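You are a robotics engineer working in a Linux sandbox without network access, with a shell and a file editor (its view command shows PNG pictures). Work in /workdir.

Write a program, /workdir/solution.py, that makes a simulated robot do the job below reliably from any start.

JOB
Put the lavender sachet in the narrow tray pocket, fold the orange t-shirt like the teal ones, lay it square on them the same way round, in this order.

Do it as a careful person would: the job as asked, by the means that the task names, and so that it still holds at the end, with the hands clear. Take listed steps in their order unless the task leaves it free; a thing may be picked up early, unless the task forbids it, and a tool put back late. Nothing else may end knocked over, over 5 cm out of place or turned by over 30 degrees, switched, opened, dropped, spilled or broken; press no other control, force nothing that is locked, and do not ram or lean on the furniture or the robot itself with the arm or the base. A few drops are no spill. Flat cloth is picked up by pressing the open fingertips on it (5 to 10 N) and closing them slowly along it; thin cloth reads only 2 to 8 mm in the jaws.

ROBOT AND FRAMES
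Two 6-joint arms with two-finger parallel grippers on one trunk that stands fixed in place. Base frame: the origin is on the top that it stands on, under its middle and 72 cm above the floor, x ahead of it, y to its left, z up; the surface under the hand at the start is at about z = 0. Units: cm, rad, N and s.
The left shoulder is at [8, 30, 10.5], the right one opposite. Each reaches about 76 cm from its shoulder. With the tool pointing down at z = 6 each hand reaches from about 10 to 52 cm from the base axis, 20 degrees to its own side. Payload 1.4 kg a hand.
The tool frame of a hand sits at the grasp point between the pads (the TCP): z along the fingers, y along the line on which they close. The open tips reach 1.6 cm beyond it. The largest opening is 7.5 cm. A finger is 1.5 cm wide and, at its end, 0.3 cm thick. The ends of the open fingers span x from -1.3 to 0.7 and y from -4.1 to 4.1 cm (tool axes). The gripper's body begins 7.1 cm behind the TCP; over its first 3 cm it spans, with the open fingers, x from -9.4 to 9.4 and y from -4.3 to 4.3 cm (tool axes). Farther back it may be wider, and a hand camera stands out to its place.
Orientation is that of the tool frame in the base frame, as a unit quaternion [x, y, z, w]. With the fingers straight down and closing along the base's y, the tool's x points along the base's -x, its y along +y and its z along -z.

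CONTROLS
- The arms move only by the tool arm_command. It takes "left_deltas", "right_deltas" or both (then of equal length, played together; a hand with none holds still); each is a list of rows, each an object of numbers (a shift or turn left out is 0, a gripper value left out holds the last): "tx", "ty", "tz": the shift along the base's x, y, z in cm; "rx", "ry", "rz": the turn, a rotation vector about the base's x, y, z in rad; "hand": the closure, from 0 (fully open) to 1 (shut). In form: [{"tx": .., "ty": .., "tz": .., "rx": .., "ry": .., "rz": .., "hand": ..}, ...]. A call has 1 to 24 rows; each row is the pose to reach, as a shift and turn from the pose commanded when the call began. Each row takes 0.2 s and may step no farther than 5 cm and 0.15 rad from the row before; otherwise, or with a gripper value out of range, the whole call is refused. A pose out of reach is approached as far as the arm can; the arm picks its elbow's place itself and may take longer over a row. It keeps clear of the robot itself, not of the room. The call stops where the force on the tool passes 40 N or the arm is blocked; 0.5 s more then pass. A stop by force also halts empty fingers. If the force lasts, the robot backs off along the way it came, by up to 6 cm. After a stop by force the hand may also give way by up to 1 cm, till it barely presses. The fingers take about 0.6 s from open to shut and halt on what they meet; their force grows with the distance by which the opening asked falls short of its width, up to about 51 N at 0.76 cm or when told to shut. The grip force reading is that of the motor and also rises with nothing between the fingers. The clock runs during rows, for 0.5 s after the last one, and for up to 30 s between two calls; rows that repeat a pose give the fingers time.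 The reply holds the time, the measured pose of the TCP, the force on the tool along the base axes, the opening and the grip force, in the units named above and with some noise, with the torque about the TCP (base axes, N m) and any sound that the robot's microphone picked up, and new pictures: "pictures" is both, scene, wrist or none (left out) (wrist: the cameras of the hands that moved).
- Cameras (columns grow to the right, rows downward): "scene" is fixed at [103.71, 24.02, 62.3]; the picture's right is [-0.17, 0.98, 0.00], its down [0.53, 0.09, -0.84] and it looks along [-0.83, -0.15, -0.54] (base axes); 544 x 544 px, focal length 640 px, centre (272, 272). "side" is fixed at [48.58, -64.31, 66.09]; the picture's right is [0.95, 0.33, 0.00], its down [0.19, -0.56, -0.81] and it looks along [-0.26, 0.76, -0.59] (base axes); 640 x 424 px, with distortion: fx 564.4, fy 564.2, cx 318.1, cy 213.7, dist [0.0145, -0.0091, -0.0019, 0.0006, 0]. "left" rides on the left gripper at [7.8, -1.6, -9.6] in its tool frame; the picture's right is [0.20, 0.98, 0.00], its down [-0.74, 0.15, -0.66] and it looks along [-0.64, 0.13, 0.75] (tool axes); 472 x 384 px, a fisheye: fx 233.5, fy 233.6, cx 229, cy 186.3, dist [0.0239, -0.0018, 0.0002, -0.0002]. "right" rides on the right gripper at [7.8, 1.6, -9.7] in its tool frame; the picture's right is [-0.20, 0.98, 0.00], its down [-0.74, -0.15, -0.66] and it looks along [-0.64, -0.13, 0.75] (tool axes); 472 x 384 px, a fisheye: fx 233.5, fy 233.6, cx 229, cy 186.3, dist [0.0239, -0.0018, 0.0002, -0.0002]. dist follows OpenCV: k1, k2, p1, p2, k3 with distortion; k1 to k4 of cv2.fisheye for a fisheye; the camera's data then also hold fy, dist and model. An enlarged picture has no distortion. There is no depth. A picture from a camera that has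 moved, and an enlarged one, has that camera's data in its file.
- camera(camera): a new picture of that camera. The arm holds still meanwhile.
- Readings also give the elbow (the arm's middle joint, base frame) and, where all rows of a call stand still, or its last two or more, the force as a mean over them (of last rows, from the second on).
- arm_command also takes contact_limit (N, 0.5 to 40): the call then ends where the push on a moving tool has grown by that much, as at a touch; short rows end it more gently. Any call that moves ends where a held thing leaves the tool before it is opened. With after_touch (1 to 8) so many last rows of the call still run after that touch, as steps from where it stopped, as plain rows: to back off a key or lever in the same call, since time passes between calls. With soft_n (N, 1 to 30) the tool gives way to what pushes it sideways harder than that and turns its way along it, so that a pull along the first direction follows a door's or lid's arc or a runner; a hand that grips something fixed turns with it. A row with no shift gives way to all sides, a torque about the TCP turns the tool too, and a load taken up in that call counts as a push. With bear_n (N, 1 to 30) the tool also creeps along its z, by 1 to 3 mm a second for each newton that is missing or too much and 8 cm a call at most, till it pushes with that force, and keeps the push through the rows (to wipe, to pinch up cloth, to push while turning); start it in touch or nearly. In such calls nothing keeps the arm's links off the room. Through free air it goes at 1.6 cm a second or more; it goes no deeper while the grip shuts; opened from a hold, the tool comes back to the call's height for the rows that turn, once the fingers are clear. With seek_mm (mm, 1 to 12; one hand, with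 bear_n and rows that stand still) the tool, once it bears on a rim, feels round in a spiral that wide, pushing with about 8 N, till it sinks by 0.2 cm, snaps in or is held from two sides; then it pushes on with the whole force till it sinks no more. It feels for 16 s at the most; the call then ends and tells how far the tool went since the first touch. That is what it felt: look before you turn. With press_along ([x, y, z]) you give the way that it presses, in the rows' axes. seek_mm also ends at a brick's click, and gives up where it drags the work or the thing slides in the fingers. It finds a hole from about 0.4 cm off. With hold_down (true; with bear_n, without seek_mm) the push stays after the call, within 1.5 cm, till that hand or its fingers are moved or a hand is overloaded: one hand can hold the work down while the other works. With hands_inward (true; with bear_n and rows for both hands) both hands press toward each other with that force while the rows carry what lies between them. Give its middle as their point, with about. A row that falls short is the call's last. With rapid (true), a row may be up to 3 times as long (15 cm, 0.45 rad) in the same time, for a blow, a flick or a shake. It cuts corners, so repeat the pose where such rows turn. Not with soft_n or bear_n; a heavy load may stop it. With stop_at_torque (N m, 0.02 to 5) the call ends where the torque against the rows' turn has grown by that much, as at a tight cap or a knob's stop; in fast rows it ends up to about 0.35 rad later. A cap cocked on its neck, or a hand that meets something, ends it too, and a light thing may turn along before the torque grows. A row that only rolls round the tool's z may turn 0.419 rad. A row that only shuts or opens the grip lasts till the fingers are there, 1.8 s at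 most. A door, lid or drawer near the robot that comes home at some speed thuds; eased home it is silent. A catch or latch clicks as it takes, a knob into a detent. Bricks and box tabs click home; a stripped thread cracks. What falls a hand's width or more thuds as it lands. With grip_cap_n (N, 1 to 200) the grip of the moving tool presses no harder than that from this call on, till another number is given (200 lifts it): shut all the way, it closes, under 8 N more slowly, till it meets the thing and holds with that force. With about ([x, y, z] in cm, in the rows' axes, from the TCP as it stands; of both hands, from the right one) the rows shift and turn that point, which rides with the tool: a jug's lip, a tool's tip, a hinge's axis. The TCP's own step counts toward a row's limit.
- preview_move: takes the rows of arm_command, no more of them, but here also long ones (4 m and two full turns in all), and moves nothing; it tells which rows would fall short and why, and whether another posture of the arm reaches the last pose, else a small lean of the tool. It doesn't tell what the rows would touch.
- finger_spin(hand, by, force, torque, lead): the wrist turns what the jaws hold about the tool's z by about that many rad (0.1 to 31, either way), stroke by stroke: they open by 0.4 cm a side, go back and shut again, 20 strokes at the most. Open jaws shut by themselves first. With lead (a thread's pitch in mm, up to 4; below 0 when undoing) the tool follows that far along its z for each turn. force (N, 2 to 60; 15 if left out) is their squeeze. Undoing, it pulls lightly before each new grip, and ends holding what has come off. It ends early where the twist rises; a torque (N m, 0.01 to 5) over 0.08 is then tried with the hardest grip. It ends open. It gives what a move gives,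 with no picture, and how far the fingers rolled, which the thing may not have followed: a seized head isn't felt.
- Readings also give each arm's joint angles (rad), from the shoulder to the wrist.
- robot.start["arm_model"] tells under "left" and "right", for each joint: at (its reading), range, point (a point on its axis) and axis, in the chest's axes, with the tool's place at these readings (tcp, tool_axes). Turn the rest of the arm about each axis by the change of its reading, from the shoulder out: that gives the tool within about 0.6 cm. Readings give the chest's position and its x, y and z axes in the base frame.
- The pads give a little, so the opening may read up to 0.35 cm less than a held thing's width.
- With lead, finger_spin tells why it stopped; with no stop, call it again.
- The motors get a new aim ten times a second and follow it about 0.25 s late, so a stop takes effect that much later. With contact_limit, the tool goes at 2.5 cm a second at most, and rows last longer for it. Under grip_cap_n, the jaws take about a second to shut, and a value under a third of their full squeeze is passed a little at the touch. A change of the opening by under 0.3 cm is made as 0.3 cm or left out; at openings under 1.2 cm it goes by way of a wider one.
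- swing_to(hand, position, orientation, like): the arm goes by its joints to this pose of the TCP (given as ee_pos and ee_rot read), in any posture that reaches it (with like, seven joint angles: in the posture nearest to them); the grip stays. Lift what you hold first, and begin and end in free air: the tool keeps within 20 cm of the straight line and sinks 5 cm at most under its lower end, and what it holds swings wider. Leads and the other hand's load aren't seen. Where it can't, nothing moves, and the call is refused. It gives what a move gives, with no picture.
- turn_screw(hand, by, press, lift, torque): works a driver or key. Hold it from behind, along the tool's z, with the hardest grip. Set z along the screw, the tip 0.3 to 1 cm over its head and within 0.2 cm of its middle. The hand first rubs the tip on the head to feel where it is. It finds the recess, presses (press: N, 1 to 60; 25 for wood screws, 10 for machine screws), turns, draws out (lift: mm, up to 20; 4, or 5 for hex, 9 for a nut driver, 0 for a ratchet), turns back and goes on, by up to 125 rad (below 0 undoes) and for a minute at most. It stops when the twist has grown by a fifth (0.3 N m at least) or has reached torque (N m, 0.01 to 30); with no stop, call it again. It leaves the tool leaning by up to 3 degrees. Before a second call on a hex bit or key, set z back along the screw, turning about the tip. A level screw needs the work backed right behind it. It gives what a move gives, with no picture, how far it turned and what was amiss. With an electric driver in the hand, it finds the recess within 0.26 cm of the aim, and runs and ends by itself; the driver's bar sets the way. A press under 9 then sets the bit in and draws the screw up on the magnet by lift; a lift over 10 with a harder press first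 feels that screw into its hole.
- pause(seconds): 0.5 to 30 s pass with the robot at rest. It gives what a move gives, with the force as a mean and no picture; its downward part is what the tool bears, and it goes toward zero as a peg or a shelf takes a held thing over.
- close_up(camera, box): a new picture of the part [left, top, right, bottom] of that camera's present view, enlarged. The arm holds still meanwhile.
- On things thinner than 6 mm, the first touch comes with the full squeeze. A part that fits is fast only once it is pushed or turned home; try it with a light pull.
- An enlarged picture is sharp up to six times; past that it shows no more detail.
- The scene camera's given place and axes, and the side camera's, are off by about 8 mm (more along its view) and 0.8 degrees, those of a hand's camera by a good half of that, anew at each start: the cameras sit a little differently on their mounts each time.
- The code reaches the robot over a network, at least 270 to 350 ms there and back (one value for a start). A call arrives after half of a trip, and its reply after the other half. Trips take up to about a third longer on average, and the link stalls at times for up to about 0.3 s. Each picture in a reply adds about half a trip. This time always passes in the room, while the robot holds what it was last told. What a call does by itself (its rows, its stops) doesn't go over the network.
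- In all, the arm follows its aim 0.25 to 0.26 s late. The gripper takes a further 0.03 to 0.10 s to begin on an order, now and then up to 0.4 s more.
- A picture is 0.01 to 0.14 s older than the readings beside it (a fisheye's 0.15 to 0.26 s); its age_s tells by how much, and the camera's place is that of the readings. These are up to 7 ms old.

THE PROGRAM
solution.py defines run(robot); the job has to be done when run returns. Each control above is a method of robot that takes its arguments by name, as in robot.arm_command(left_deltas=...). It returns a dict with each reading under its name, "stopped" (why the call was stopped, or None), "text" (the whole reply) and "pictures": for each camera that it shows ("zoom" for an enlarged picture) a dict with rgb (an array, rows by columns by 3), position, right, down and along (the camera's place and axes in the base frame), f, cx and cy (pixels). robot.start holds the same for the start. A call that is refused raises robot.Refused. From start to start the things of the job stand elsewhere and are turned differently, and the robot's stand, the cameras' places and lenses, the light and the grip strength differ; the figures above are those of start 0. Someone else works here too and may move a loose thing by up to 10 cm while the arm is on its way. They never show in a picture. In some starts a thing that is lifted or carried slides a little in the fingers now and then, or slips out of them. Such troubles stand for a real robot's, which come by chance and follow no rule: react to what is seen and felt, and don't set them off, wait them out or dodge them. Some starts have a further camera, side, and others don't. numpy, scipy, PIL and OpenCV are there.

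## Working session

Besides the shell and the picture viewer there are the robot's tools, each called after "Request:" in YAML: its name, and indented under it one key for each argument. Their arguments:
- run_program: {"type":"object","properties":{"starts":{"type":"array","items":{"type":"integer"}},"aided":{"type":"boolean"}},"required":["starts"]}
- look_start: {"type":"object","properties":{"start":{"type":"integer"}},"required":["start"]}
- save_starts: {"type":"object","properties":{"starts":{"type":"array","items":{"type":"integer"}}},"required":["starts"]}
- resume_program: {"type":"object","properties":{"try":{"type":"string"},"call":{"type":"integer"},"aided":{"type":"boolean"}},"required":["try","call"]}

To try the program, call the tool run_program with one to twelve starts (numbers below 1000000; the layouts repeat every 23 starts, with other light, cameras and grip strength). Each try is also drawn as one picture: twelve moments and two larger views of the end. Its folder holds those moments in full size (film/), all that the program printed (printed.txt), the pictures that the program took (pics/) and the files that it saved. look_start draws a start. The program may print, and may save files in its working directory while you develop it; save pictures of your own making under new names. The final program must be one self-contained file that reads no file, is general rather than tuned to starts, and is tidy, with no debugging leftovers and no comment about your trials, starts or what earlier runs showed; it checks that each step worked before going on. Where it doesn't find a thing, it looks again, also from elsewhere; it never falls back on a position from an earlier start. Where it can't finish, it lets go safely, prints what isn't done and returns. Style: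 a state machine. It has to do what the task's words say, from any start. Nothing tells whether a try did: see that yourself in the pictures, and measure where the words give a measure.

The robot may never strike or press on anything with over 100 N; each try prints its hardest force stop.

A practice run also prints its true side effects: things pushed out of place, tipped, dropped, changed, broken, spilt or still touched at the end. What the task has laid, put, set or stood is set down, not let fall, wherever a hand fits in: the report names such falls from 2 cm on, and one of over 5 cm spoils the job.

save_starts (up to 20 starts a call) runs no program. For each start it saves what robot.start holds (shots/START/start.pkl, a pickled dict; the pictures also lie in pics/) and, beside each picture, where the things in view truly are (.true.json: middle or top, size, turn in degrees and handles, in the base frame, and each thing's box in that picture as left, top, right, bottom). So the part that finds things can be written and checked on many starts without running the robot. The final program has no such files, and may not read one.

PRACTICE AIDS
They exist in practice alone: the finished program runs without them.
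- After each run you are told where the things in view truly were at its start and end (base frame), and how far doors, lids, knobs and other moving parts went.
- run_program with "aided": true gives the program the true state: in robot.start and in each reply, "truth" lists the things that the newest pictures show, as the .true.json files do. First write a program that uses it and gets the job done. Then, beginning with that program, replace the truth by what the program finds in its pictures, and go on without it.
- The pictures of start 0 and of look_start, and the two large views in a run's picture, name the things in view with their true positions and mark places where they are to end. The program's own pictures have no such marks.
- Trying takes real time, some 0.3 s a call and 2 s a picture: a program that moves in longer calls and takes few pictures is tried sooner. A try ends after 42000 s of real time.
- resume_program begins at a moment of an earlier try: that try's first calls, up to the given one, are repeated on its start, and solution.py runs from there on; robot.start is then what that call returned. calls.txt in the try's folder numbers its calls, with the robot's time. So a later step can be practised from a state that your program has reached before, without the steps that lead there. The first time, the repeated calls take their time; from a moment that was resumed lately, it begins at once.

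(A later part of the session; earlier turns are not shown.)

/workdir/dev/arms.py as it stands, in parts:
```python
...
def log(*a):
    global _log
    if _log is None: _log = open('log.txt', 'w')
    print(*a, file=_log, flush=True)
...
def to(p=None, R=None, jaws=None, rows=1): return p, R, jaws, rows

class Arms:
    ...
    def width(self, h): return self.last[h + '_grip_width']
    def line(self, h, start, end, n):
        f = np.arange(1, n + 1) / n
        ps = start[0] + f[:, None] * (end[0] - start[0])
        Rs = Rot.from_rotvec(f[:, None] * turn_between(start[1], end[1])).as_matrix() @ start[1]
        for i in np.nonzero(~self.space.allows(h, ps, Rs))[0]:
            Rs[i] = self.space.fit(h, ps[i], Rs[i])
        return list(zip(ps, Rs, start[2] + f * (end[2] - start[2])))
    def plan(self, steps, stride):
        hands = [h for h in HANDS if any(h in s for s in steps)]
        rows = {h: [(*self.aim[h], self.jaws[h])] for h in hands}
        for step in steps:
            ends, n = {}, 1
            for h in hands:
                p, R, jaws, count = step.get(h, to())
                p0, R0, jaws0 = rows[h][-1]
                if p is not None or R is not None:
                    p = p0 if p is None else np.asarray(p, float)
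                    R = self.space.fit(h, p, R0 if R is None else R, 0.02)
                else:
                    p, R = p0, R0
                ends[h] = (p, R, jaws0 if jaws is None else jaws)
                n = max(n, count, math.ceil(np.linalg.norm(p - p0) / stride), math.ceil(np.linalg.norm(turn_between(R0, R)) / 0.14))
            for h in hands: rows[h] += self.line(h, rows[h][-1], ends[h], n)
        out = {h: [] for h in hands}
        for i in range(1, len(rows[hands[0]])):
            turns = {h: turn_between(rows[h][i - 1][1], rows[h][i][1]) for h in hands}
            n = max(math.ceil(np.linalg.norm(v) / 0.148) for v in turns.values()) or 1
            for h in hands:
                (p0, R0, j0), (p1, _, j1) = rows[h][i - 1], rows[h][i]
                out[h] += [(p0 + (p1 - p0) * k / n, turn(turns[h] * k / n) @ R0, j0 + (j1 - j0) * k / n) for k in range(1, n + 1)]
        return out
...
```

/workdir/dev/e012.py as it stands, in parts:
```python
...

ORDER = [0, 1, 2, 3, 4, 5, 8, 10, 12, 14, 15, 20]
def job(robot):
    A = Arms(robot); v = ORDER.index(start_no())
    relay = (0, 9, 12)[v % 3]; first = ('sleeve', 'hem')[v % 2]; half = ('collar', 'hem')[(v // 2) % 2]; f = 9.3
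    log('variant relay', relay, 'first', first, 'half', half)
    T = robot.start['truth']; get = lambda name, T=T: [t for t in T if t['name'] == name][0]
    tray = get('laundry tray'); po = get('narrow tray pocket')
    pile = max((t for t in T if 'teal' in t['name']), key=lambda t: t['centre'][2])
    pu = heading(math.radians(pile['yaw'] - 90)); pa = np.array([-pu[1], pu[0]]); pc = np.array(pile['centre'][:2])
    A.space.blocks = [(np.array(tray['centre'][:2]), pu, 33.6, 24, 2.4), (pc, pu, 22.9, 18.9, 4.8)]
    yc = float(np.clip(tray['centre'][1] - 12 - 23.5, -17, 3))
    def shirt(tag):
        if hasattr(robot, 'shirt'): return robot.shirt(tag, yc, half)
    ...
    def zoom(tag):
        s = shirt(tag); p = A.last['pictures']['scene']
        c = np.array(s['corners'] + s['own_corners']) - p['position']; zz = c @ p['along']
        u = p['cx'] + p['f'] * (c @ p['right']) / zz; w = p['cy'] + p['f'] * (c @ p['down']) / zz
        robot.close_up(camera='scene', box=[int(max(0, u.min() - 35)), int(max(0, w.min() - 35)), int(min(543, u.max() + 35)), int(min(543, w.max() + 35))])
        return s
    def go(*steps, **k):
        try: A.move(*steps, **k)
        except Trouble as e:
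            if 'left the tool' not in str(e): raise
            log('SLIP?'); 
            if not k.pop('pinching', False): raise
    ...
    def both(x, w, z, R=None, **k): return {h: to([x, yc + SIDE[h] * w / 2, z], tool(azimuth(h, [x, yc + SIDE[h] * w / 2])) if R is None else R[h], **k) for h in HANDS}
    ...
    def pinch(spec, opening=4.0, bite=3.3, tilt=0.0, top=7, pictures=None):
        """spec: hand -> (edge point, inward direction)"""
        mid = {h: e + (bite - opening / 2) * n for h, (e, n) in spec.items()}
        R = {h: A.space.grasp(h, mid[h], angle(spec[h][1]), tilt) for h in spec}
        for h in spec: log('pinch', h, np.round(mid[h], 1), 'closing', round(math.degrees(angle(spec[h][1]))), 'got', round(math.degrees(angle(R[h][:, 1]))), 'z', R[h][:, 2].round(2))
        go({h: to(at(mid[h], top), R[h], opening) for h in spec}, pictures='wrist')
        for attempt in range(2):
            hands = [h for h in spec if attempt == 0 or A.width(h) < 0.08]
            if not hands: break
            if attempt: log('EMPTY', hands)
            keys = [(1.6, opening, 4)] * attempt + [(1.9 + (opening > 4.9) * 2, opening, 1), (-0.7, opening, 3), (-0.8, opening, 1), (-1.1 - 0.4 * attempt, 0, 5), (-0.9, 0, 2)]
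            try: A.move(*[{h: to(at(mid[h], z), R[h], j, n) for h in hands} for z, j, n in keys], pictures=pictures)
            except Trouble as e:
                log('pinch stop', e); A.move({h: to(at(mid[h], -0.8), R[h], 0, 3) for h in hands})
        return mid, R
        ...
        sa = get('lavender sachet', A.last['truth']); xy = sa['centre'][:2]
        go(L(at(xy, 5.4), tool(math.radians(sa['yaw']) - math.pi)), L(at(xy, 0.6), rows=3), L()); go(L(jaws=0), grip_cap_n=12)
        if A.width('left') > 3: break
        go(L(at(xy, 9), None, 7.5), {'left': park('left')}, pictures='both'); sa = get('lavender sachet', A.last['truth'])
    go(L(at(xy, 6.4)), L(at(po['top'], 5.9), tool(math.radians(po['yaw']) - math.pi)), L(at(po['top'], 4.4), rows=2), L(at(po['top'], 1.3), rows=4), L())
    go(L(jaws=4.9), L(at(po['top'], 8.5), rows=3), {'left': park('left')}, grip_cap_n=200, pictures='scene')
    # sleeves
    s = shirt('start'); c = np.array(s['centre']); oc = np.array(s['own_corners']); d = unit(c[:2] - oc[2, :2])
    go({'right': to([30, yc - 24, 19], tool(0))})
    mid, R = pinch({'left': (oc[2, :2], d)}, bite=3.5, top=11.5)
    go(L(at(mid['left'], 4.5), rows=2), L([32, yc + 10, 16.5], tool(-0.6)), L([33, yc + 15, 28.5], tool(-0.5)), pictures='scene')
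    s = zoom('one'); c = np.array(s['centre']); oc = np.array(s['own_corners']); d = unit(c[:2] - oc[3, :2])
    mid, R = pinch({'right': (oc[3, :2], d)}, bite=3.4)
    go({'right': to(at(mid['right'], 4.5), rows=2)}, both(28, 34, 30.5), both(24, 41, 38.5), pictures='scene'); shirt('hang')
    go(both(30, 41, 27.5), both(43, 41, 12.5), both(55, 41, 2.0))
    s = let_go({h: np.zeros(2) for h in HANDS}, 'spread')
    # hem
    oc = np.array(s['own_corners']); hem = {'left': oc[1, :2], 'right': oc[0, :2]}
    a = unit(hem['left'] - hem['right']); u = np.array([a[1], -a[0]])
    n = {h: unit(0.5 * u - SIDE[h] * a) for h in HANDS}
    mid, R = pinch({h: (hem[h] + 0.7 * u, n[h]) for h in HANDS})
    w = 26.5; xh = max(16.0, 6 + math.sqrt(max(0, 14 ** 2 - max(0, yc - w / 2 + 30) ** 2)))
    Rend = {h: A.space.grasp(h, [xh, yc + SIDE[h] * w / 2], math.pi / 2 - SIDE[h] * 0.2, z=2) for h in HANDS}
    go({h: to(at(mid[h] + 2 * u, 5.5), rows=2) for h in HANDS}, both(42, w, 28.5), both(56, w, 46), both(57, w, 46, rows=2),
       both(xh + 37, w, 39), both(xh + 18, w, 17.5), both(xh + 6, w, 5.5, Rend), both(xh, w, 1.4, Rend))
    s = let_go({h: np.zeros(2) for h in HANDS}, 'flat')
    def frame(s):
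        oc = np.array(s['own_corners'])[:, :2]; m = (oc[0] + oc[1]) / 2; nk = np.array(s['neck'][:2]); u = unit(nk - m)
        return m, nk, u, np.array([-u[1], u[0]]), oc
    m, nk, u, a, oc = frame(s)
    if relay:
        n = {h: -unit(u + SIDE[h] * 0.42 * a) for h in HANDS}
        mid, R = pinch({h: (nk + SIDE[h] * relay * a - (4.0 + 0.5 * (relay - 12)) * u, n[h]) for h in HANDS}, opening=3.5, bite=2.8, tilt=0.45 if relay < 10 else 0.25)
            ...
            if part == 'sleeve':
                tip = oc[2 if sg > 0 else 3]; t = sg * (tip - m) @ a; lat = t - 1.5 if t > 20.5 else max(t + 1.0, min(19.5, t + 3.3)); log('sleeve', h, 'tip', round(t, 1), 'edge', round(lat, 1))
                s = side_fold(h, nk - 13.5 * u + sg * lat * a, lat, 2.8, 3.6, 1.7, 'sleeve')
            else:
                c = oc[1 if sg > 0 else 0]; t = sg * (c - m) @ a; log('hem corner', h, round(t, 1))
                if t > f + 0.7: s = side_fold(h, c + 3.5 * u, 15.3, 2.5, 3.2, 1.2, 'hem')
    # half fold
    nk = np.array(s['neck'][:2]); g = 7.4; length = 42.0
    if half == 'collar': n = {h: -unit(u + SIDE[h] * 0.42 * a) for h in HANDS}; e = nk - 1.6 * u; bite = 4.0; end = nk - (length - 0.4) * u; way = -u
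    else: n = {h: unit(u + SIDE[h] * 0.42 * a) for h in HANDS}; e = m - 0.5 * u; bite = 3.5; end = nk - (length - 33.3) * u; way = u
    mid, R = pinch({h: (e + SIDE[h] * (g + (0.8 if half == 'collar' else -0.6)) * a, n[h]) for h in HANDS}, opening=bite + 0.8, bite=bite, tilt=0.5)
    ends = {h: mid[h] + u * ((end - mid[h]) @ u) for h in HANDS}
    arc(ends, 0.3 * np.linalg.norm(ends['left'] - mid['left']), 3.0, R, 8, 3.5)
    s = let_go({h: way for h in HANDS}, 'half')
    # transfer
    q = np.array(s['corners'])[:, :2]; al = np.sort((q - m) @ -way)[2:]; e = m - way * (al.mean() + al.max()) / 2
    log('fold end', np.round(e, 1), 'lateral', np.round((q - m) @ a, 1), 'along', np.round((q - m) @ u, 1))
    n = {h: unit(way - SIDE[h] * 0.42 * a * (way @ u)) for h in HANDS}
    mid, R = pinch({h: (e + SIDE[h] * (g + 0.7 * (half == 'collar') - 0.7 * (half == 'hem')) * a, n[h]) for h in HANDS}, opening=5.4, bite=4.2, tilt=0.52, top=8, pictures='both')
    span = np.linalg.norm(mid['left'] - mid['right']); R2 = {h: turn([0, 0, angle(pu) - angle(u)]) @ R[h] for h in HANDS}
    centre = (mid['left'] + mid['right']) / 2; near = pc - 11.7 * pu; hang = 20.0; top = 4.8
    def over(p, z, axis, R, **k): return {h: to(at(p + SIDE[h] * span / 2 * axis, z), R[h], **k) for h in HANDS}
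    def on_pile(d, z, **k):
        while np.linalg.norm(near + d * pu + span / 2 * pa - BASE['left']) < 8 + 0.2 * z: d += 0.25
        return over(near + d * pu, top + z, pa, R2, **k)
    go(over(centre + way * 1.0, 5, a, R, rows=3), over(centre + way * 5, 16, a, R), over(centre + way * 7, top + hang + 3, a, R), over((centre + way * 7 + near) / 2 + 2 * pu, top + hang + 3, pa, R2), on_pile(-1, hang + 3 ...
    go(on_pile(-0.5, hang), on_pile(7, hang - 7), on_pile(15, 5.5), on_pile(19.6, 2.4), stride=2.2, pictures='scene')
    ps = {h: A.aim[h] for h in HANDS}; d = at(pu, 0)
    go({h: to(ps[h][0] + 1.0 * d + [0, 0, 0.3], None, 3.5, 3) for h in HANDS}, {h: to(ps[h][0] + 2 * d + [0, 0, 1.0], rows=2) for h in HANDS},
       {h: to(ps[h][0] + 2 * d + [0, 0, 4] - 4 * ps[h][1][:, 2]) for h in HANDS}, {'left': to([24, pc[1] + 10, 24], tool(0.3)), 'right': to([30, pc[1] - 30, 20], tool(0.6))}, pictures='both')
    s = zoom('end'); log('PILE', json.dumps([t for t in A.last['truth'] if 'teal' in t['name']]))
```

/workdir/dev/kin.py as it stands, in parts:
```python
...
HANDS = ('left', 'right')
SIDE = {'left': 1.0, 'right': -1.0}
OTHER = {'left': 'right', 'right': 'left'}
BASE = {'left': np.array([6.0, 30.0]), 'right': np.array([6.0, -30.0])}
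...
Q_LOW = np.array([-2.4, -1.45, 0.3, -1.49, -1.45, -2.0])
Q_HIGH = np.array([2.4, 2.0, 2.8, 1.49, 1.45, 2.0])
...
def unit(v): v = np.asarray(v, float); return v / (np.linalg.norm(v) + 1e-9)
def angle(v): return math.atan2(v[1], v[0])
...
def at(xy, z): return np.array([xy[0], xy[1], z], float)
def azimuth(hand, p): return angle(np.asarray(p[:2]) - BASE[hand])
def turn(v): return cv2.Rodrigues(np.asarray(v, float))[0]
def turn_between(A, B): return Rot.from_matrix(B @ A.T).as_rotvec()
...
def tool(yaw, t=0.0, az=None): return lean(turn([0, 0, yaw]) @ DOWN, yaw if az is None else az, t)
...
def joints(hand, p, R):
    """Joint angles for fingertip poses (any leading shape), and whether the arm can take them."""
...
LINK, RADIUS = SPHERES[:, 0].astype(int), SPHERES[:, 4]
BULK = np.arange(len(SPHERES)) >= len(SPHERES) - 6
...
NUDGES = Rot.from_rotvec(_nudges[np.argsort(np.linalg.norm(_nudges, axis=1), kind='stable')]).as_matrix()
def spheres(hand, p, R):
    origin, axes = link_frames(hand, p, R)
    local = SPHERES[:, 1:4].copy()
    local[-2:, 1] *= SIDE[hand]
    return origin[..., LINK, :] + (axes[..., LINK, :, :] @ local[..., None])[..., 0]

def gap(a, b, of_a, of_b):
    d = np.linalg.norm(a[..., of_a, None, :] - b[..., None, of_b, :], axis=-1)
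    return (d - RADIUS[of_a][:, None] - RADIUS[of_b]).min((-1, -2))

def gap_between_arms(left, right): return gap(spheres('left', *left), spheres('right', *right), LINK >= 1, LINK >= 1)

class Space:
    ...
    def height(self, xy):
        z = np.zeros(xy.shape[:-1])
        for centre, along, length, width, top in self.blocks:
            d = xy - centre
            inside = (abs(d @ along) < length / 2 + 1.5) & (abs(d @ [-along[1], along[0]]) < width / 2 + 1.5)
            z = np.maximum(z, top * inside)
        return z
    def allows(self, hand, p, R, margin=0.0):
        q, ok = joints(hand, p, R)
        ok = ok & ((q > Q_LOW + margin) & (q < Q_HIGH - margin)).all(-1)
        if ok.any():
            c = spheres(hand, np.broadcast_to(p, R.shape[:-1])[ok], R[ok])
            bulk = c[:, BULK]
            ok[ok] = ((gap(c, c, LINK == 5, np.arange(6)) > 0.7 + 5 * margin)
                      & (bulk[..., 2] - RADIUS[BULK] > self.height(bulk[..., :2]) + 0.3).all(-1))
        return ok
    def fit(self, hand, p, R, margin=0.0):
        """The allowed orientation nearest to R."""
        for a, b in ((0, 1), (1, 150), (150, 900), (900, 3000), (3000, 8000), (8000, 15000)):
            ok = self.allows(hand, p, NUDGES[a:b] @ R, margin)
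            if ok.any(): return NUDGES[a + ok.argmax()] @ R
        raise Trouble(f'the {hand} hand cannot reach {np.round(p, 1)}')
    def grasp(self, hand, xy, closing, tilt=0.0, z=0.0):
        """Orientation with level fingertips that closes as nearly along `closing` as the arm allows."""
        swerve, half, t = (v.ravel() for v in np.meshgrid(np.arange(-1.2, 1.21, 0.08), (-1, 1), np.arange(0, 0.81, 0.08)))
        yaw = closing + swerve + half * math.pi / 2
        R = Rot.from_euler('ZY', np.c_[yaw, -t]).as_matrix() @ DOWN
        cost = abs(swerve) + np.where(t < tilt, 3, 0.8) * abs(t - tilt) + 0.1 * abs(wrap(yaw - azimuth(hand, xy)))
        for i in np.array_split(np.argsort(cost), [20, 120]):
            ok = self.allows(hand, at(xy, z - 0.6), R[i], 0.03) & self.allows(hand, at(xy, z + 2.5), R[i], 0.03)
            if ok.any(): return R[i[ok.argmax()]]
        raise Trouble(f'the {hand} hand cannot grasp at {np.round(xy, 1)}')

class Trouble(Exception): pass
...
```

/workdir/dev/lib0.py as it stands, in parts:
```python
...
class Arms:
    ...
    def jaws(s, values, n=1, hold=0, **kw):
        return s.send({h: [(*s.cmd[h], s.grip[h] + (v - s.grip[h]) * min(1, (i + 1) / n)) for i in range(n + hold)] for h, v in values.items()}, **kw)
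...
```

```bash
cd /workdir; python - <<'E'
import re
s=open('dev/kin.py').read()
s=s.replace("def allows(self, hand, p, R, margin=0.0):","def allows(self, hand, p, R, margin=0.0, other=None):")
s=s.replace("""            ok[ok] = ((gap(c, c, LINK == 5, np.arange(6)) > 0.7 + 5 * margin)
                      & (bulk[..., 2] - RADIUS[BULK] > self.height(bulk[..., :2]) + 0.3).all(-1))
""","""            clear = gap(c, c, LINK == 5, np.arange(6)) > 0.7 + 5 * margin
            clear &= (bulk[..., 2] - RADIUS[BULK] > self.height(bulk[..., :2]) + 0.3).all(-1)
            if other is not None:
                clear &= gap(c, other[ok] if other.ndim == 3 else other, LINK >= 0, LINK >= 0) > 1.2 + 15 * margin
            ok[ok] = clear
""")
a=s.index("    def fit("); b=s.index("    def grasp(")
s=s[:a]+'''    def fit(self, hand, p, R, margin=0.0, other=None):
        """An allowed orientation near R: leant outward if that helps, else turned any way."""
        az = azimuth(hand, p)
        leant = Rot.from_rotvec(np.arange(0, 2.2, 0.025)[:, None] * [math.sin(az), -math.cos(az), 0]).as_matrix() @ R
        q, ok = joints(hand, p, leant)
        arm_ok = ((q > Q_LOW + margin) & (q < Q_HIGH - margin))[:, 1:4].all(-1)
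        R = leant[arm_ok.argmax()]
        for a, b in ((0, 1), (1, 100), (100, 500), (500, 1500), (1500, 3500), (3500, 7000), (7000, 12000)):
            ok = self.allows(hand, p, NUDGES[a:b] @ R, margin, other)
            if ok.any(): return NUDGES[a + ok.argmax()] @ R
        raise Trouble(f'the {hand} hand cannot reach {np.round(p, 1)}')
'''+s[b:]
s=s.replace("def grasp(self, hand, xy, closing, tilt=0.0, z=0.0):","def grasp(self, hand, xy, closing, tilt=0.0, z=0.0, other=None):")
s=s.replace("self.allows(hand, at(xy, z - 0.6), R[i], 0.03) & self.allows(hand, at(xy, z + 2.5), R[i], 0.03)","self.allows(hand, at(xy, z - 1.1), R[i], 0.03, other) & self.allows(hand, at(xy, z + 2.0), R[i], 0.03, other)")
s=s.replace("spheres('right', *right), LINK >= 1, LINK >= 1)","spheres('right', *right), LINK >= 0, LINK >= 0)")
open('dev/kin.py','w').write(s)
s=open('dev/arms.py').read()
a=s.index("    def line("); b=s.index("        out = {h: [] for h in hands}")
s=s[:a]+'''    def settle(self, poses, margin):
        """Makes rows of poses feasible; the arm that reaches less far gives way to the other."""
        order = sorted(poses, key=lambda h: -np.linalg.norm(poses[h][0][-1, :2] - BASE[h]))
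        other = None if len(order) == 2 else spheres(OTHER[order[0]], *self.aim[OTHER[order[0]]])
        for h in order:
            ps, Rs = poses[h]
            for i in np.nonzero(~self.space.allows(h, ps, Rs, margin, other))[0]:
                Rs[i] = self.space.fit(h, ps[i], Rs[i], margin, other[i] if other is not None and other.ndim == 3 else other)
            other = spheres(h, ps, Rs)
    def plan(self, steps, stride):
        hands = [h for h in HANDS if any(h in s for s in steps)]
        rows = {h: [(*self.aim[h], self.jaws[h])] for h in hands}
        for step in steps:
            start = {h: rows[h][-1] for h in hands}
            goal = {h: [a if b is None else b for a, b in zip((*start[h], 1), step.get(h, to()))] for h in hands}
            ends = {h: (np.array([goal[h][0]], float), np.array([goal[h][1]])) for h in hands}
            self.settle(ends, 0.02)
            shift = {h: ends[h][0][0] - start[h][0] for h in hands}
            spin = {h: turn_between(start[h][1], ends[h][1][0]) for h in hands}
            n = max(math.ceil(max(goal[h][3], np.linalg.norm(shift[h]) / stride, np.linalg.norm(spin[h]) / 0.14)) for h in hands)
            f = np.arange(1, n + 1)[:, None] / n
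            line = {h: (start[h][0] + f * shift[h], Rot.from_rotvec(f * spin[h]).as_matrix() @ start[h][1]) for h in hands}
            self.settle(line, 0.0)
            for h in hands: rows[h] += zip(*line[h], start[h][2] + f[:, 0] * (goal[h][2] - start[h][2]))
'''+s[b:]
open('dev/arms.py','w').write(s)
s=open('dev/e012.py').read()
s=s.replace("half = ('collar', 'hem')[(v // 2) % 2]","half, grab = (('collar', 'fold'), ('hem', 'fold'), ('collar', 'open'))[(v + v // 3) % 3]")
s=s.replace("'half', half)","'half', half, 'grab', grab)")
s=s.replace("both(56, w, 46), both(57, w, 46, rows=2)","both(53, w, 45), both(54, w, 45, rows=2)").replace("both(xh + 37, w, 39)","both(xh + 35, w, 38)")
s=s.replace("end = nk - (length - 0.4) * u","end = nk - (length - (0.4 if grab == 'fold' else 2.6)) * u")
a=s.index("    # transfer"); 
s=s[:a]+'''    # transfer
    q = np.array(s['corners'])[:, :2]; log('packet lateral', np.round((q - m) @ a, 1), 'along', np.round((q - m) @ u, 1))
    if grab == 'fold': al = np.sort((q - m) @ -way)[2:]; e = m - way * (al.mean() + al.max()) / 2; inw = way; bite = 4.2
    else: e = m - 0.3 * u; inw = u; bite = 4.0
    n = {h: unit(inw - SIDE[h] * 0.42 * a * (inw @ u) * (1 if grab == 'fold' else -1)) if grab == 'open' else unit(inw + SIDE[h] * 0.42 * a * (inw @ u)) for h in HANDS}
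    mid, R = pinch({h: (e + SIDE[h] * (g - 0.7 * (inw @ u)) * a, n[h]) for h in HANDS}, opening=5.4, bite=bite, tilt=0.52, top=8, pictures='both')
    span = np.linalg.norm(mid['left'] - mid['right']); R2 = {h: turn([0, 0, angle(pu) - angle(u)]) @ R[h] for h in HANDS}
    centre = (mid['left'] + mid['right']) / 2; top = 4.8
    lay, hang = (pu, 19.5) if grab == 'fold' else (-pu, 16.5); land = pc - 11.5 * lay
    def over(p, z, axis, R, **k): return {h: to(at(p + SIDE[h] * span / 2 * axis, z), R[h], **k) for h in HANDS}
    def on_pile(d, z, **k):
        p = land + d * lay
        while np.linalg.norm(p + span / 2 * pa - BASE['left']) < max(12.0, 5.8 + 0.33 * (top + z)): p = p + 0.25 * pu
        az = azimuth('left', p + span / 2 * pa); R2['left'] = tool(max(-0.9, az - 1.3), 0.4, -0.9) if az > 0.2 else R2['left']
        return over(p, top + z, pa, dict(R2), **k)
    up = centre + inw * (7 if grab == 'fold' else 14)
    go(over(centre + inw * 1.0, 5, a, R, rows=3), over((centre + 2 * up) / 3, 15, a, R), over(up, top + hang + 2.5, a, R), over((up + land) / 2 + (4 * pu if grab == 'fold' else 0), top + hang + 2.5, pa, R2), on_pile(-0.5, hang + 2), on_pile(-0.5, hang + 2, rows=4), stride=3.2, pictures='scene'); zoom('carry')
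    go(on_pile(0, hang), on_pile(6.5, hang - 6.5), on_pile(hang - 4.5, 5.5), on_pile(hang - 0.3, 2.4), stride=2.2, pictures='scene')
    ps = {h: A.aim[h] for h in HANDS}; d = at(lay, 0)
    go({h: to(ps[h][0] + 1.0 * d + [0, 0, 0.3], None, 3.5, 3) for h in HANDS}, {h: to(ps[h][0] + 2 * d + [0, 0, 1.0], rows=2) for h in HANDS},
       {h: to(ps[h][0] + 1.5 * d + [0, 0, 6] + [0, SIDE[h] * 2, 0]) for h in HANDS}, {'left': to([24, pc[1] + 14, 22], tool(0.3)), 'right': to([30, pc[1] - 30, 20], tool(0.6))}, pictures='both')
    s = zoom('end'); log('PILE', json.dumps([t for t in A.last['truth'] if 'teal' in t['name']]))
'''
s=s.replace("n = {h: unit(inw - SIDE[h] * 0.42 * a * (inw @ u) * (1 if grab == 'fold' else -1)) if grab == 'open' else unit(inw + SIDE[h] * 0.42 * a * (inw @ u)) for h in HANDS}","n = {h: unit(u + SIDE[h] * 0.42 * a) * np.sign(inw @ u) for h in HANDS}")
s=s.replace("(g - 0.7 * (inw @ u))","(g - 0.6 * (inw @ u))")
s=s.replace("R = {h: A.space.grasp(h, mid[h], angle(spec[h][1]), tilt) for h in spec}","""R = {}
        for h in spec:
            o = OTHER[h]; other = None if o in spec and o not in R else spheres(o, *((at(mid[o], 0), R[o]) if o in spec else A.aim[o]))
            R[h] = A.space.grasp(h, mid[h], angle(spec[h][1]), tilt, other=other)""")
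open('dev/e012.py','w').write(s)
E
cat dev/kin.py dev/arms.py dev/e012.py > solution.py; python dev/mock1.py; grep -E "pinch|variant" /tmp/log.txt | head -50
```

```text
0 sim 146 cpu 1.7 end {}
1 sim 167 cpu 1.5 end {}
2 sim 169 cpu 1.5 end {}
3 sim 150 cpu 1.3 end {}
4 sim 163 cpu 1.7 end {}
5 sim 165 cpu 1.2 end {}
8 sim 150 cpu 0.9 end {}
10 sim 170 cpu 1.1 end {}
12 sim 166 cpu 0.8 end {}
14 sim 151 cpu 0.8 end {}
trouble the left hand cannot reach [13.6 52.3 26.3]
15 sim 151 cpu 0.9 half {}
20 sim 167 cpu 0.8 end {}
variant relay 0 first sleeve half collar grab fold
pinch left [25.6 -9.3] closing -70 got 110 z [ 0.  0. -1.]
pinch right [25.9 -6.4] closing 51 got 51 z [ 0.  0. -1.]
pinch left [31.3  8.3] closing -63 got 117 z [ 0.  0. -1.]
pinch right [ 31.3 -19.3] closing 63 got 63 z [ 0.  0. -1.]
pinch left [43. 14.] closing -90 got 90 z [ 0.  0. -1.]
pinch right [ 43. -25.] closing 90 got 90 z [ 0.  0. -1.]
pinch left [18.   9.1] closing -90 got 90 z [ 0.  0. -1.]
pinch right [ 18.  -20.1] closing 90 got 90 z [ 0.  0. -1.]
pinch left [53.4  2.1] closing -157 got 23 z [ 0.21 -0.49 -0.85]
pinch right [ 53.4 -13.1] closing 157 got 157 z [ 0.21  0.49 -0.85]
pinch left [30.6  1.9] closing -157 got 23 z [ 0.21 -0.49 -0.85]
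pinch right [ 30.6 -12.9] closing 157 got 157 z [ 0.21  0.49 -0.85]
variant relay 9 first hem half hem grab fold
pinch left [29.  -6.9] closing -57 got 123 z [ 0.  0. -1.]
pinch right [25.9 -0.6] closing 51 got -129 z [ 0.  0. -1.]
pinch left [31.3 14.1] closing -63 got 117 z [ 0.  0. -1.]
pinch right [ 31.3 -13.5] closing 63 got 63 z [ 0.  0. -1.]
pinch left [53.   8.9] closing -157 got 23 z [ 0.18 -0.43 -0.89]
pinch right [53.  -8.3] closing 157 got 157 z [ 0.18  0.43 -0.89]
pinch left [18.  14.9] closing -90 got 90 z [ 0.  0. -1.]
pinch right [ 18.  -14.3] closing 90 got 90 z [ 0.  0. -1.]
pinch left [43.  19.8] closing -90 got 90 z [ 0.  0. -1.]
pinch right [ 43.  -19.2] closing 90 got 90 z [ 0.  0. -1.]
pinch left [15.2  7.6] closing 23 got 27 z [ 0.24 -0.47 -0.85]
pinch right [15.2 -7. ] closing -23 got 157 z [ 0.21  0.49 -0.85]
pinch left [35.2  7.7] closing 23 got 23 z [ 0.21 -0.49 -0.85]
pinch right [35.2 -7.1] closing -23 got 157 z [ 0.21  0.49 -0.85]
variant relay 12 first sleeve half collar grab open
pinch left [ 30.9 -23.3] closing -56 got -24 z [-0.27 -0.6  -0.75]
pinch right [ 25.9 -15.5] closing 51 got 51 z [ 0.  0. -1.]
pinch left [31.3 -0.8] closing -63 got 117 z [ 0.  0. -1.]
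pinch right [ 31.3 -28.4] closing 63 got 63 z [ 0.  0. -1.]
pinch left [55.4 -3. ] closing -157 got 32 z [ 0.28 -0.45 -0.85]
pinch right [ 55.4 -26.2] closing 157 got 157 z [ 0.09  0.22 -0.97]
pinch left [46.8  4.9] closing -90 got 90 z [ 0.16  0.   -0.99]
pinch right [ 46.8 -34.1] closing 90 got 90 z [ 0.  0. -1.]
pinch left [21.8  0. ] closing -90 got 90 z [ 0.  0. -1.]
pinch right [ 21.8 -29.2] closing 90 got 76 z [ 0.  0. -1.]
pinch left [57.3 -7. ] closing -157 got 32 z [ 0.35 -0.56 -0.75]
pinch right [ 57.3 -22.2] closing 157 got 157 z [ 0.21  0.49 -0.85]
pinch left [19.2 -7.3] closing 23 got 23 z [ 0.21 -0.49 -0.85]
pinch right [ 19.2 -21.9] closing -23 got -152 z [-0.25  0.47 -0.85]
variant relay 0 first hem half hem grab fold
pinch left [ 33.6 -12.1] closing -66 got -71 z [ 0.  0. -1.]
pinch right [25.9 -6.1] closing 51 got 51 z [ 0.  0. -1.]
pinch left [31.3  8.6] closing -63 got 117 z [ 0.  0. -1.]
pinch right [ 31.3 -19. ] closing 63 got 63 z [ 0.  0. -1.]
pinch left [18.   9.4] closing -90 got 90 z [ 0.  0. -1.]
pinch right [ 18.  -19.8] closing 90 got 90 z [ 0.  0. -1.]
```

```bash
cd /workdir; sed -i 's/12, 14, 15, 20\]/12, 14, 20, 15]/; s/to(\[30, yc - 24, 19\], tool(0))/to([25, min(-30, yc - 33), 19], tool(-0.3))/' dev/e012.py; cat dev/kin.py dev/arms.py dev/e012.py > solution.py; python dev/mock1.py; grep -E "variant" /tmp/log.txt; grep -A2 variant /tmp/log.txt >/dev/null; grep -E "pinch|variant" /tmp/log.txt | grep -A1 variant | grep pinch
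```

```text
0 sim 147 cpu 1.5 end {}
1 sim 171 cpu 1.3 end {}
2 sim 170 cpu 1.1 end {}
3 sim 151 cpu 0.7 end {}
4 sim 164 cpu 1.0 end {}
5 sim 166 cpu 1.1 end {}
8 sim 150 cpu 1.0 end {}
10 sim 171 cpu 1.1 end {}
12 sim 167 cpu 0.8 end {}
14 sim 151 cpu 0.8 end {}
20 sim 168 cpu 0.8 end {}
trouble the left hand cannot reach [18.9 52.2  8.2]
15 sim 163 cpu 1.3 carry {}
variant relay 0 first sleeve half collar grab fold
variant relay 9 first hem half hem grab fold
variant relay 12 first sleeve half collar grab open
variant relay 0 first hem half hem grab fold
variant relay 9 first sleeve half collar grab open
variant relay 12 first hem half collar grab fold
variant relay 0 first sleeve half collar grab open
variant relay 9 first hem half collar grab fold
variant relay 12 first sleeve half hem grab fold
variant relay 0 first hem half collar grab fold
variant relay 9 first sleeve half hem grab fold
variant relay 12 first hem half collar grab open
pinch left [25.6 -9.3] closing -70 got 110 z [ 0.  0. -1.]
pinch left [29.  -6.9] closing -57 got -57 z [ 0.  0. -1.]
pinch left [ 30.9 -23.3] closing -56 got -24 z [-0.27 -0.6  -0.75]
pinch left [ 33.6 -12.1] closing -66 got -71 z [ 0.  0. -1.]
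pinch left [31.2 -9.3] closing -88 got 92 z [ 0.  0. -1.]
pinch left [ 32.7 -15.3] closing -66 got 100 z [ 0.52  0.09 -0.85]
pinch left [ 32.  -12.2] closing -71 got -71 z [ 0.  0. -1.]
pinch left [ 28.4 -14.1] closing -62 got -66 z [ 0.  0. -1.]
pinch left [37.5 -1.1] closing -84 got 96 z [ 0.  0. -1.]
pinch left [32.9 -7. ] closing -81 got 99 z [ 0.  0. -1.]
pinch left [29.8 -2.8] closing -56 got 124 z [ 0.  0. -1.]
pinch left [29.2  4.4] closing -52 got 128 z [ 0.  0. -1.]
```

```bash
cd /workdir; python - <<'E'
s=open('dev/arms.py').read()
s=s.replace("""        other = None if len(order) == 2 else spheres(OTHER[order[0]], *self.aim[OTHER[order[0]]])
""","""        second = OTHER[order[0]]
        other = spheres(second, *poses.get(second, self.aim[second]))
        if second in poses: other[:, 5:, 2] = 1000.0
""").replace("other[i] if other is not None and other.ndim == 3 else other","other[i] if other.ndim == 3 else other")
open('dev/arms.py','w').write(s)
E
cat dev/kin.py dev/arms.py dev/e012.py > solution.py; python dev/mock1.py; tail -7 /tmp/log.txt | cut -c1-200
```

```text
0 sim 147 cpu 1.0 end {}
1 sim 171 cpu 0.8 end {}
2 sim 170 cpu 0.8 end {}
3 sim 151 cpu 0.7 end {}
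4 sim 164 cpu 1.0 end {}
5 sim 166 cpu 1.0 end {}
8 sim 150 cpu 0.9 end {}
10 sim 171 cpu 1.0 end {}
12 sim 167 cpu 0.9 end {}
14 sim 151 cpu 0.7 end {}
20 sim 168 cpu 0.8 end {}
15 sim 167 cpu 0.8 end {}
[148.1 real 0] n8 gap4.8 l cmd[15.4 10.3  8. ] at[15.4 10.3  8. ] Fz0 w4.0 r cmd[15.4 -4.3  8. ] at[15.4 -4.3  8. ] Fz0 w4.0 
[151.4 real 0] n12 gap4.8 l cmd[15.4 10.3 -0.9] at[15.4 10.3 -0.9] Fz0 w4.0 r cmd[15.4 -4.3 -0.9] at[15.4 -4.3 -0.9] Fz0 w4.0 
[157.1 real 0] n24 gap4.9 l cmd[36.4 46.2 23.4] at[36.4 46.2 23.4] Fz0 w4.0 r cmd[36.4 31.6 23.4] at[36.4 31.6 23.4] Fz0 w4.0 
[159.2 real 0] n6 gap10.2 l cmd[37.6 52.2 23.3] at[37.6 52.2 23.3] Fz0 w4.0 r cmd[37.6 37.6 23.3] at[37.6 37.6 23.3] Fz0 w4.0 
[163.2 real 0] n13 gap1.5 l cmd[20.9 52.2  7.2] at[20.9 52.2  7.2] Fz0 w4.0 r cmd[20.9 37.6  7.2] at[20.9 37.6  7.2] Fz0 w4.0 
[166.7 real 0] n13 gap1.5 l cmd[24.  58.9 22. ] at[24.  58.9 22. ] Fz0 w4.0 r cmd[30.  14.9 20. ] at[30.  14.9 20. ] Fz0 w4.0 
PILE [{"name": "folded teal t-shirt", "centre": [25.6, 44.9, 3.7], "size": [18.9, 22.9, 2.1], "yaw": 90.0, "tilt": 0, "foot_top_z": [2.7, 4.8], "box": [393, 280, 477, 370]}, {"name": "folded teal t-sh
```

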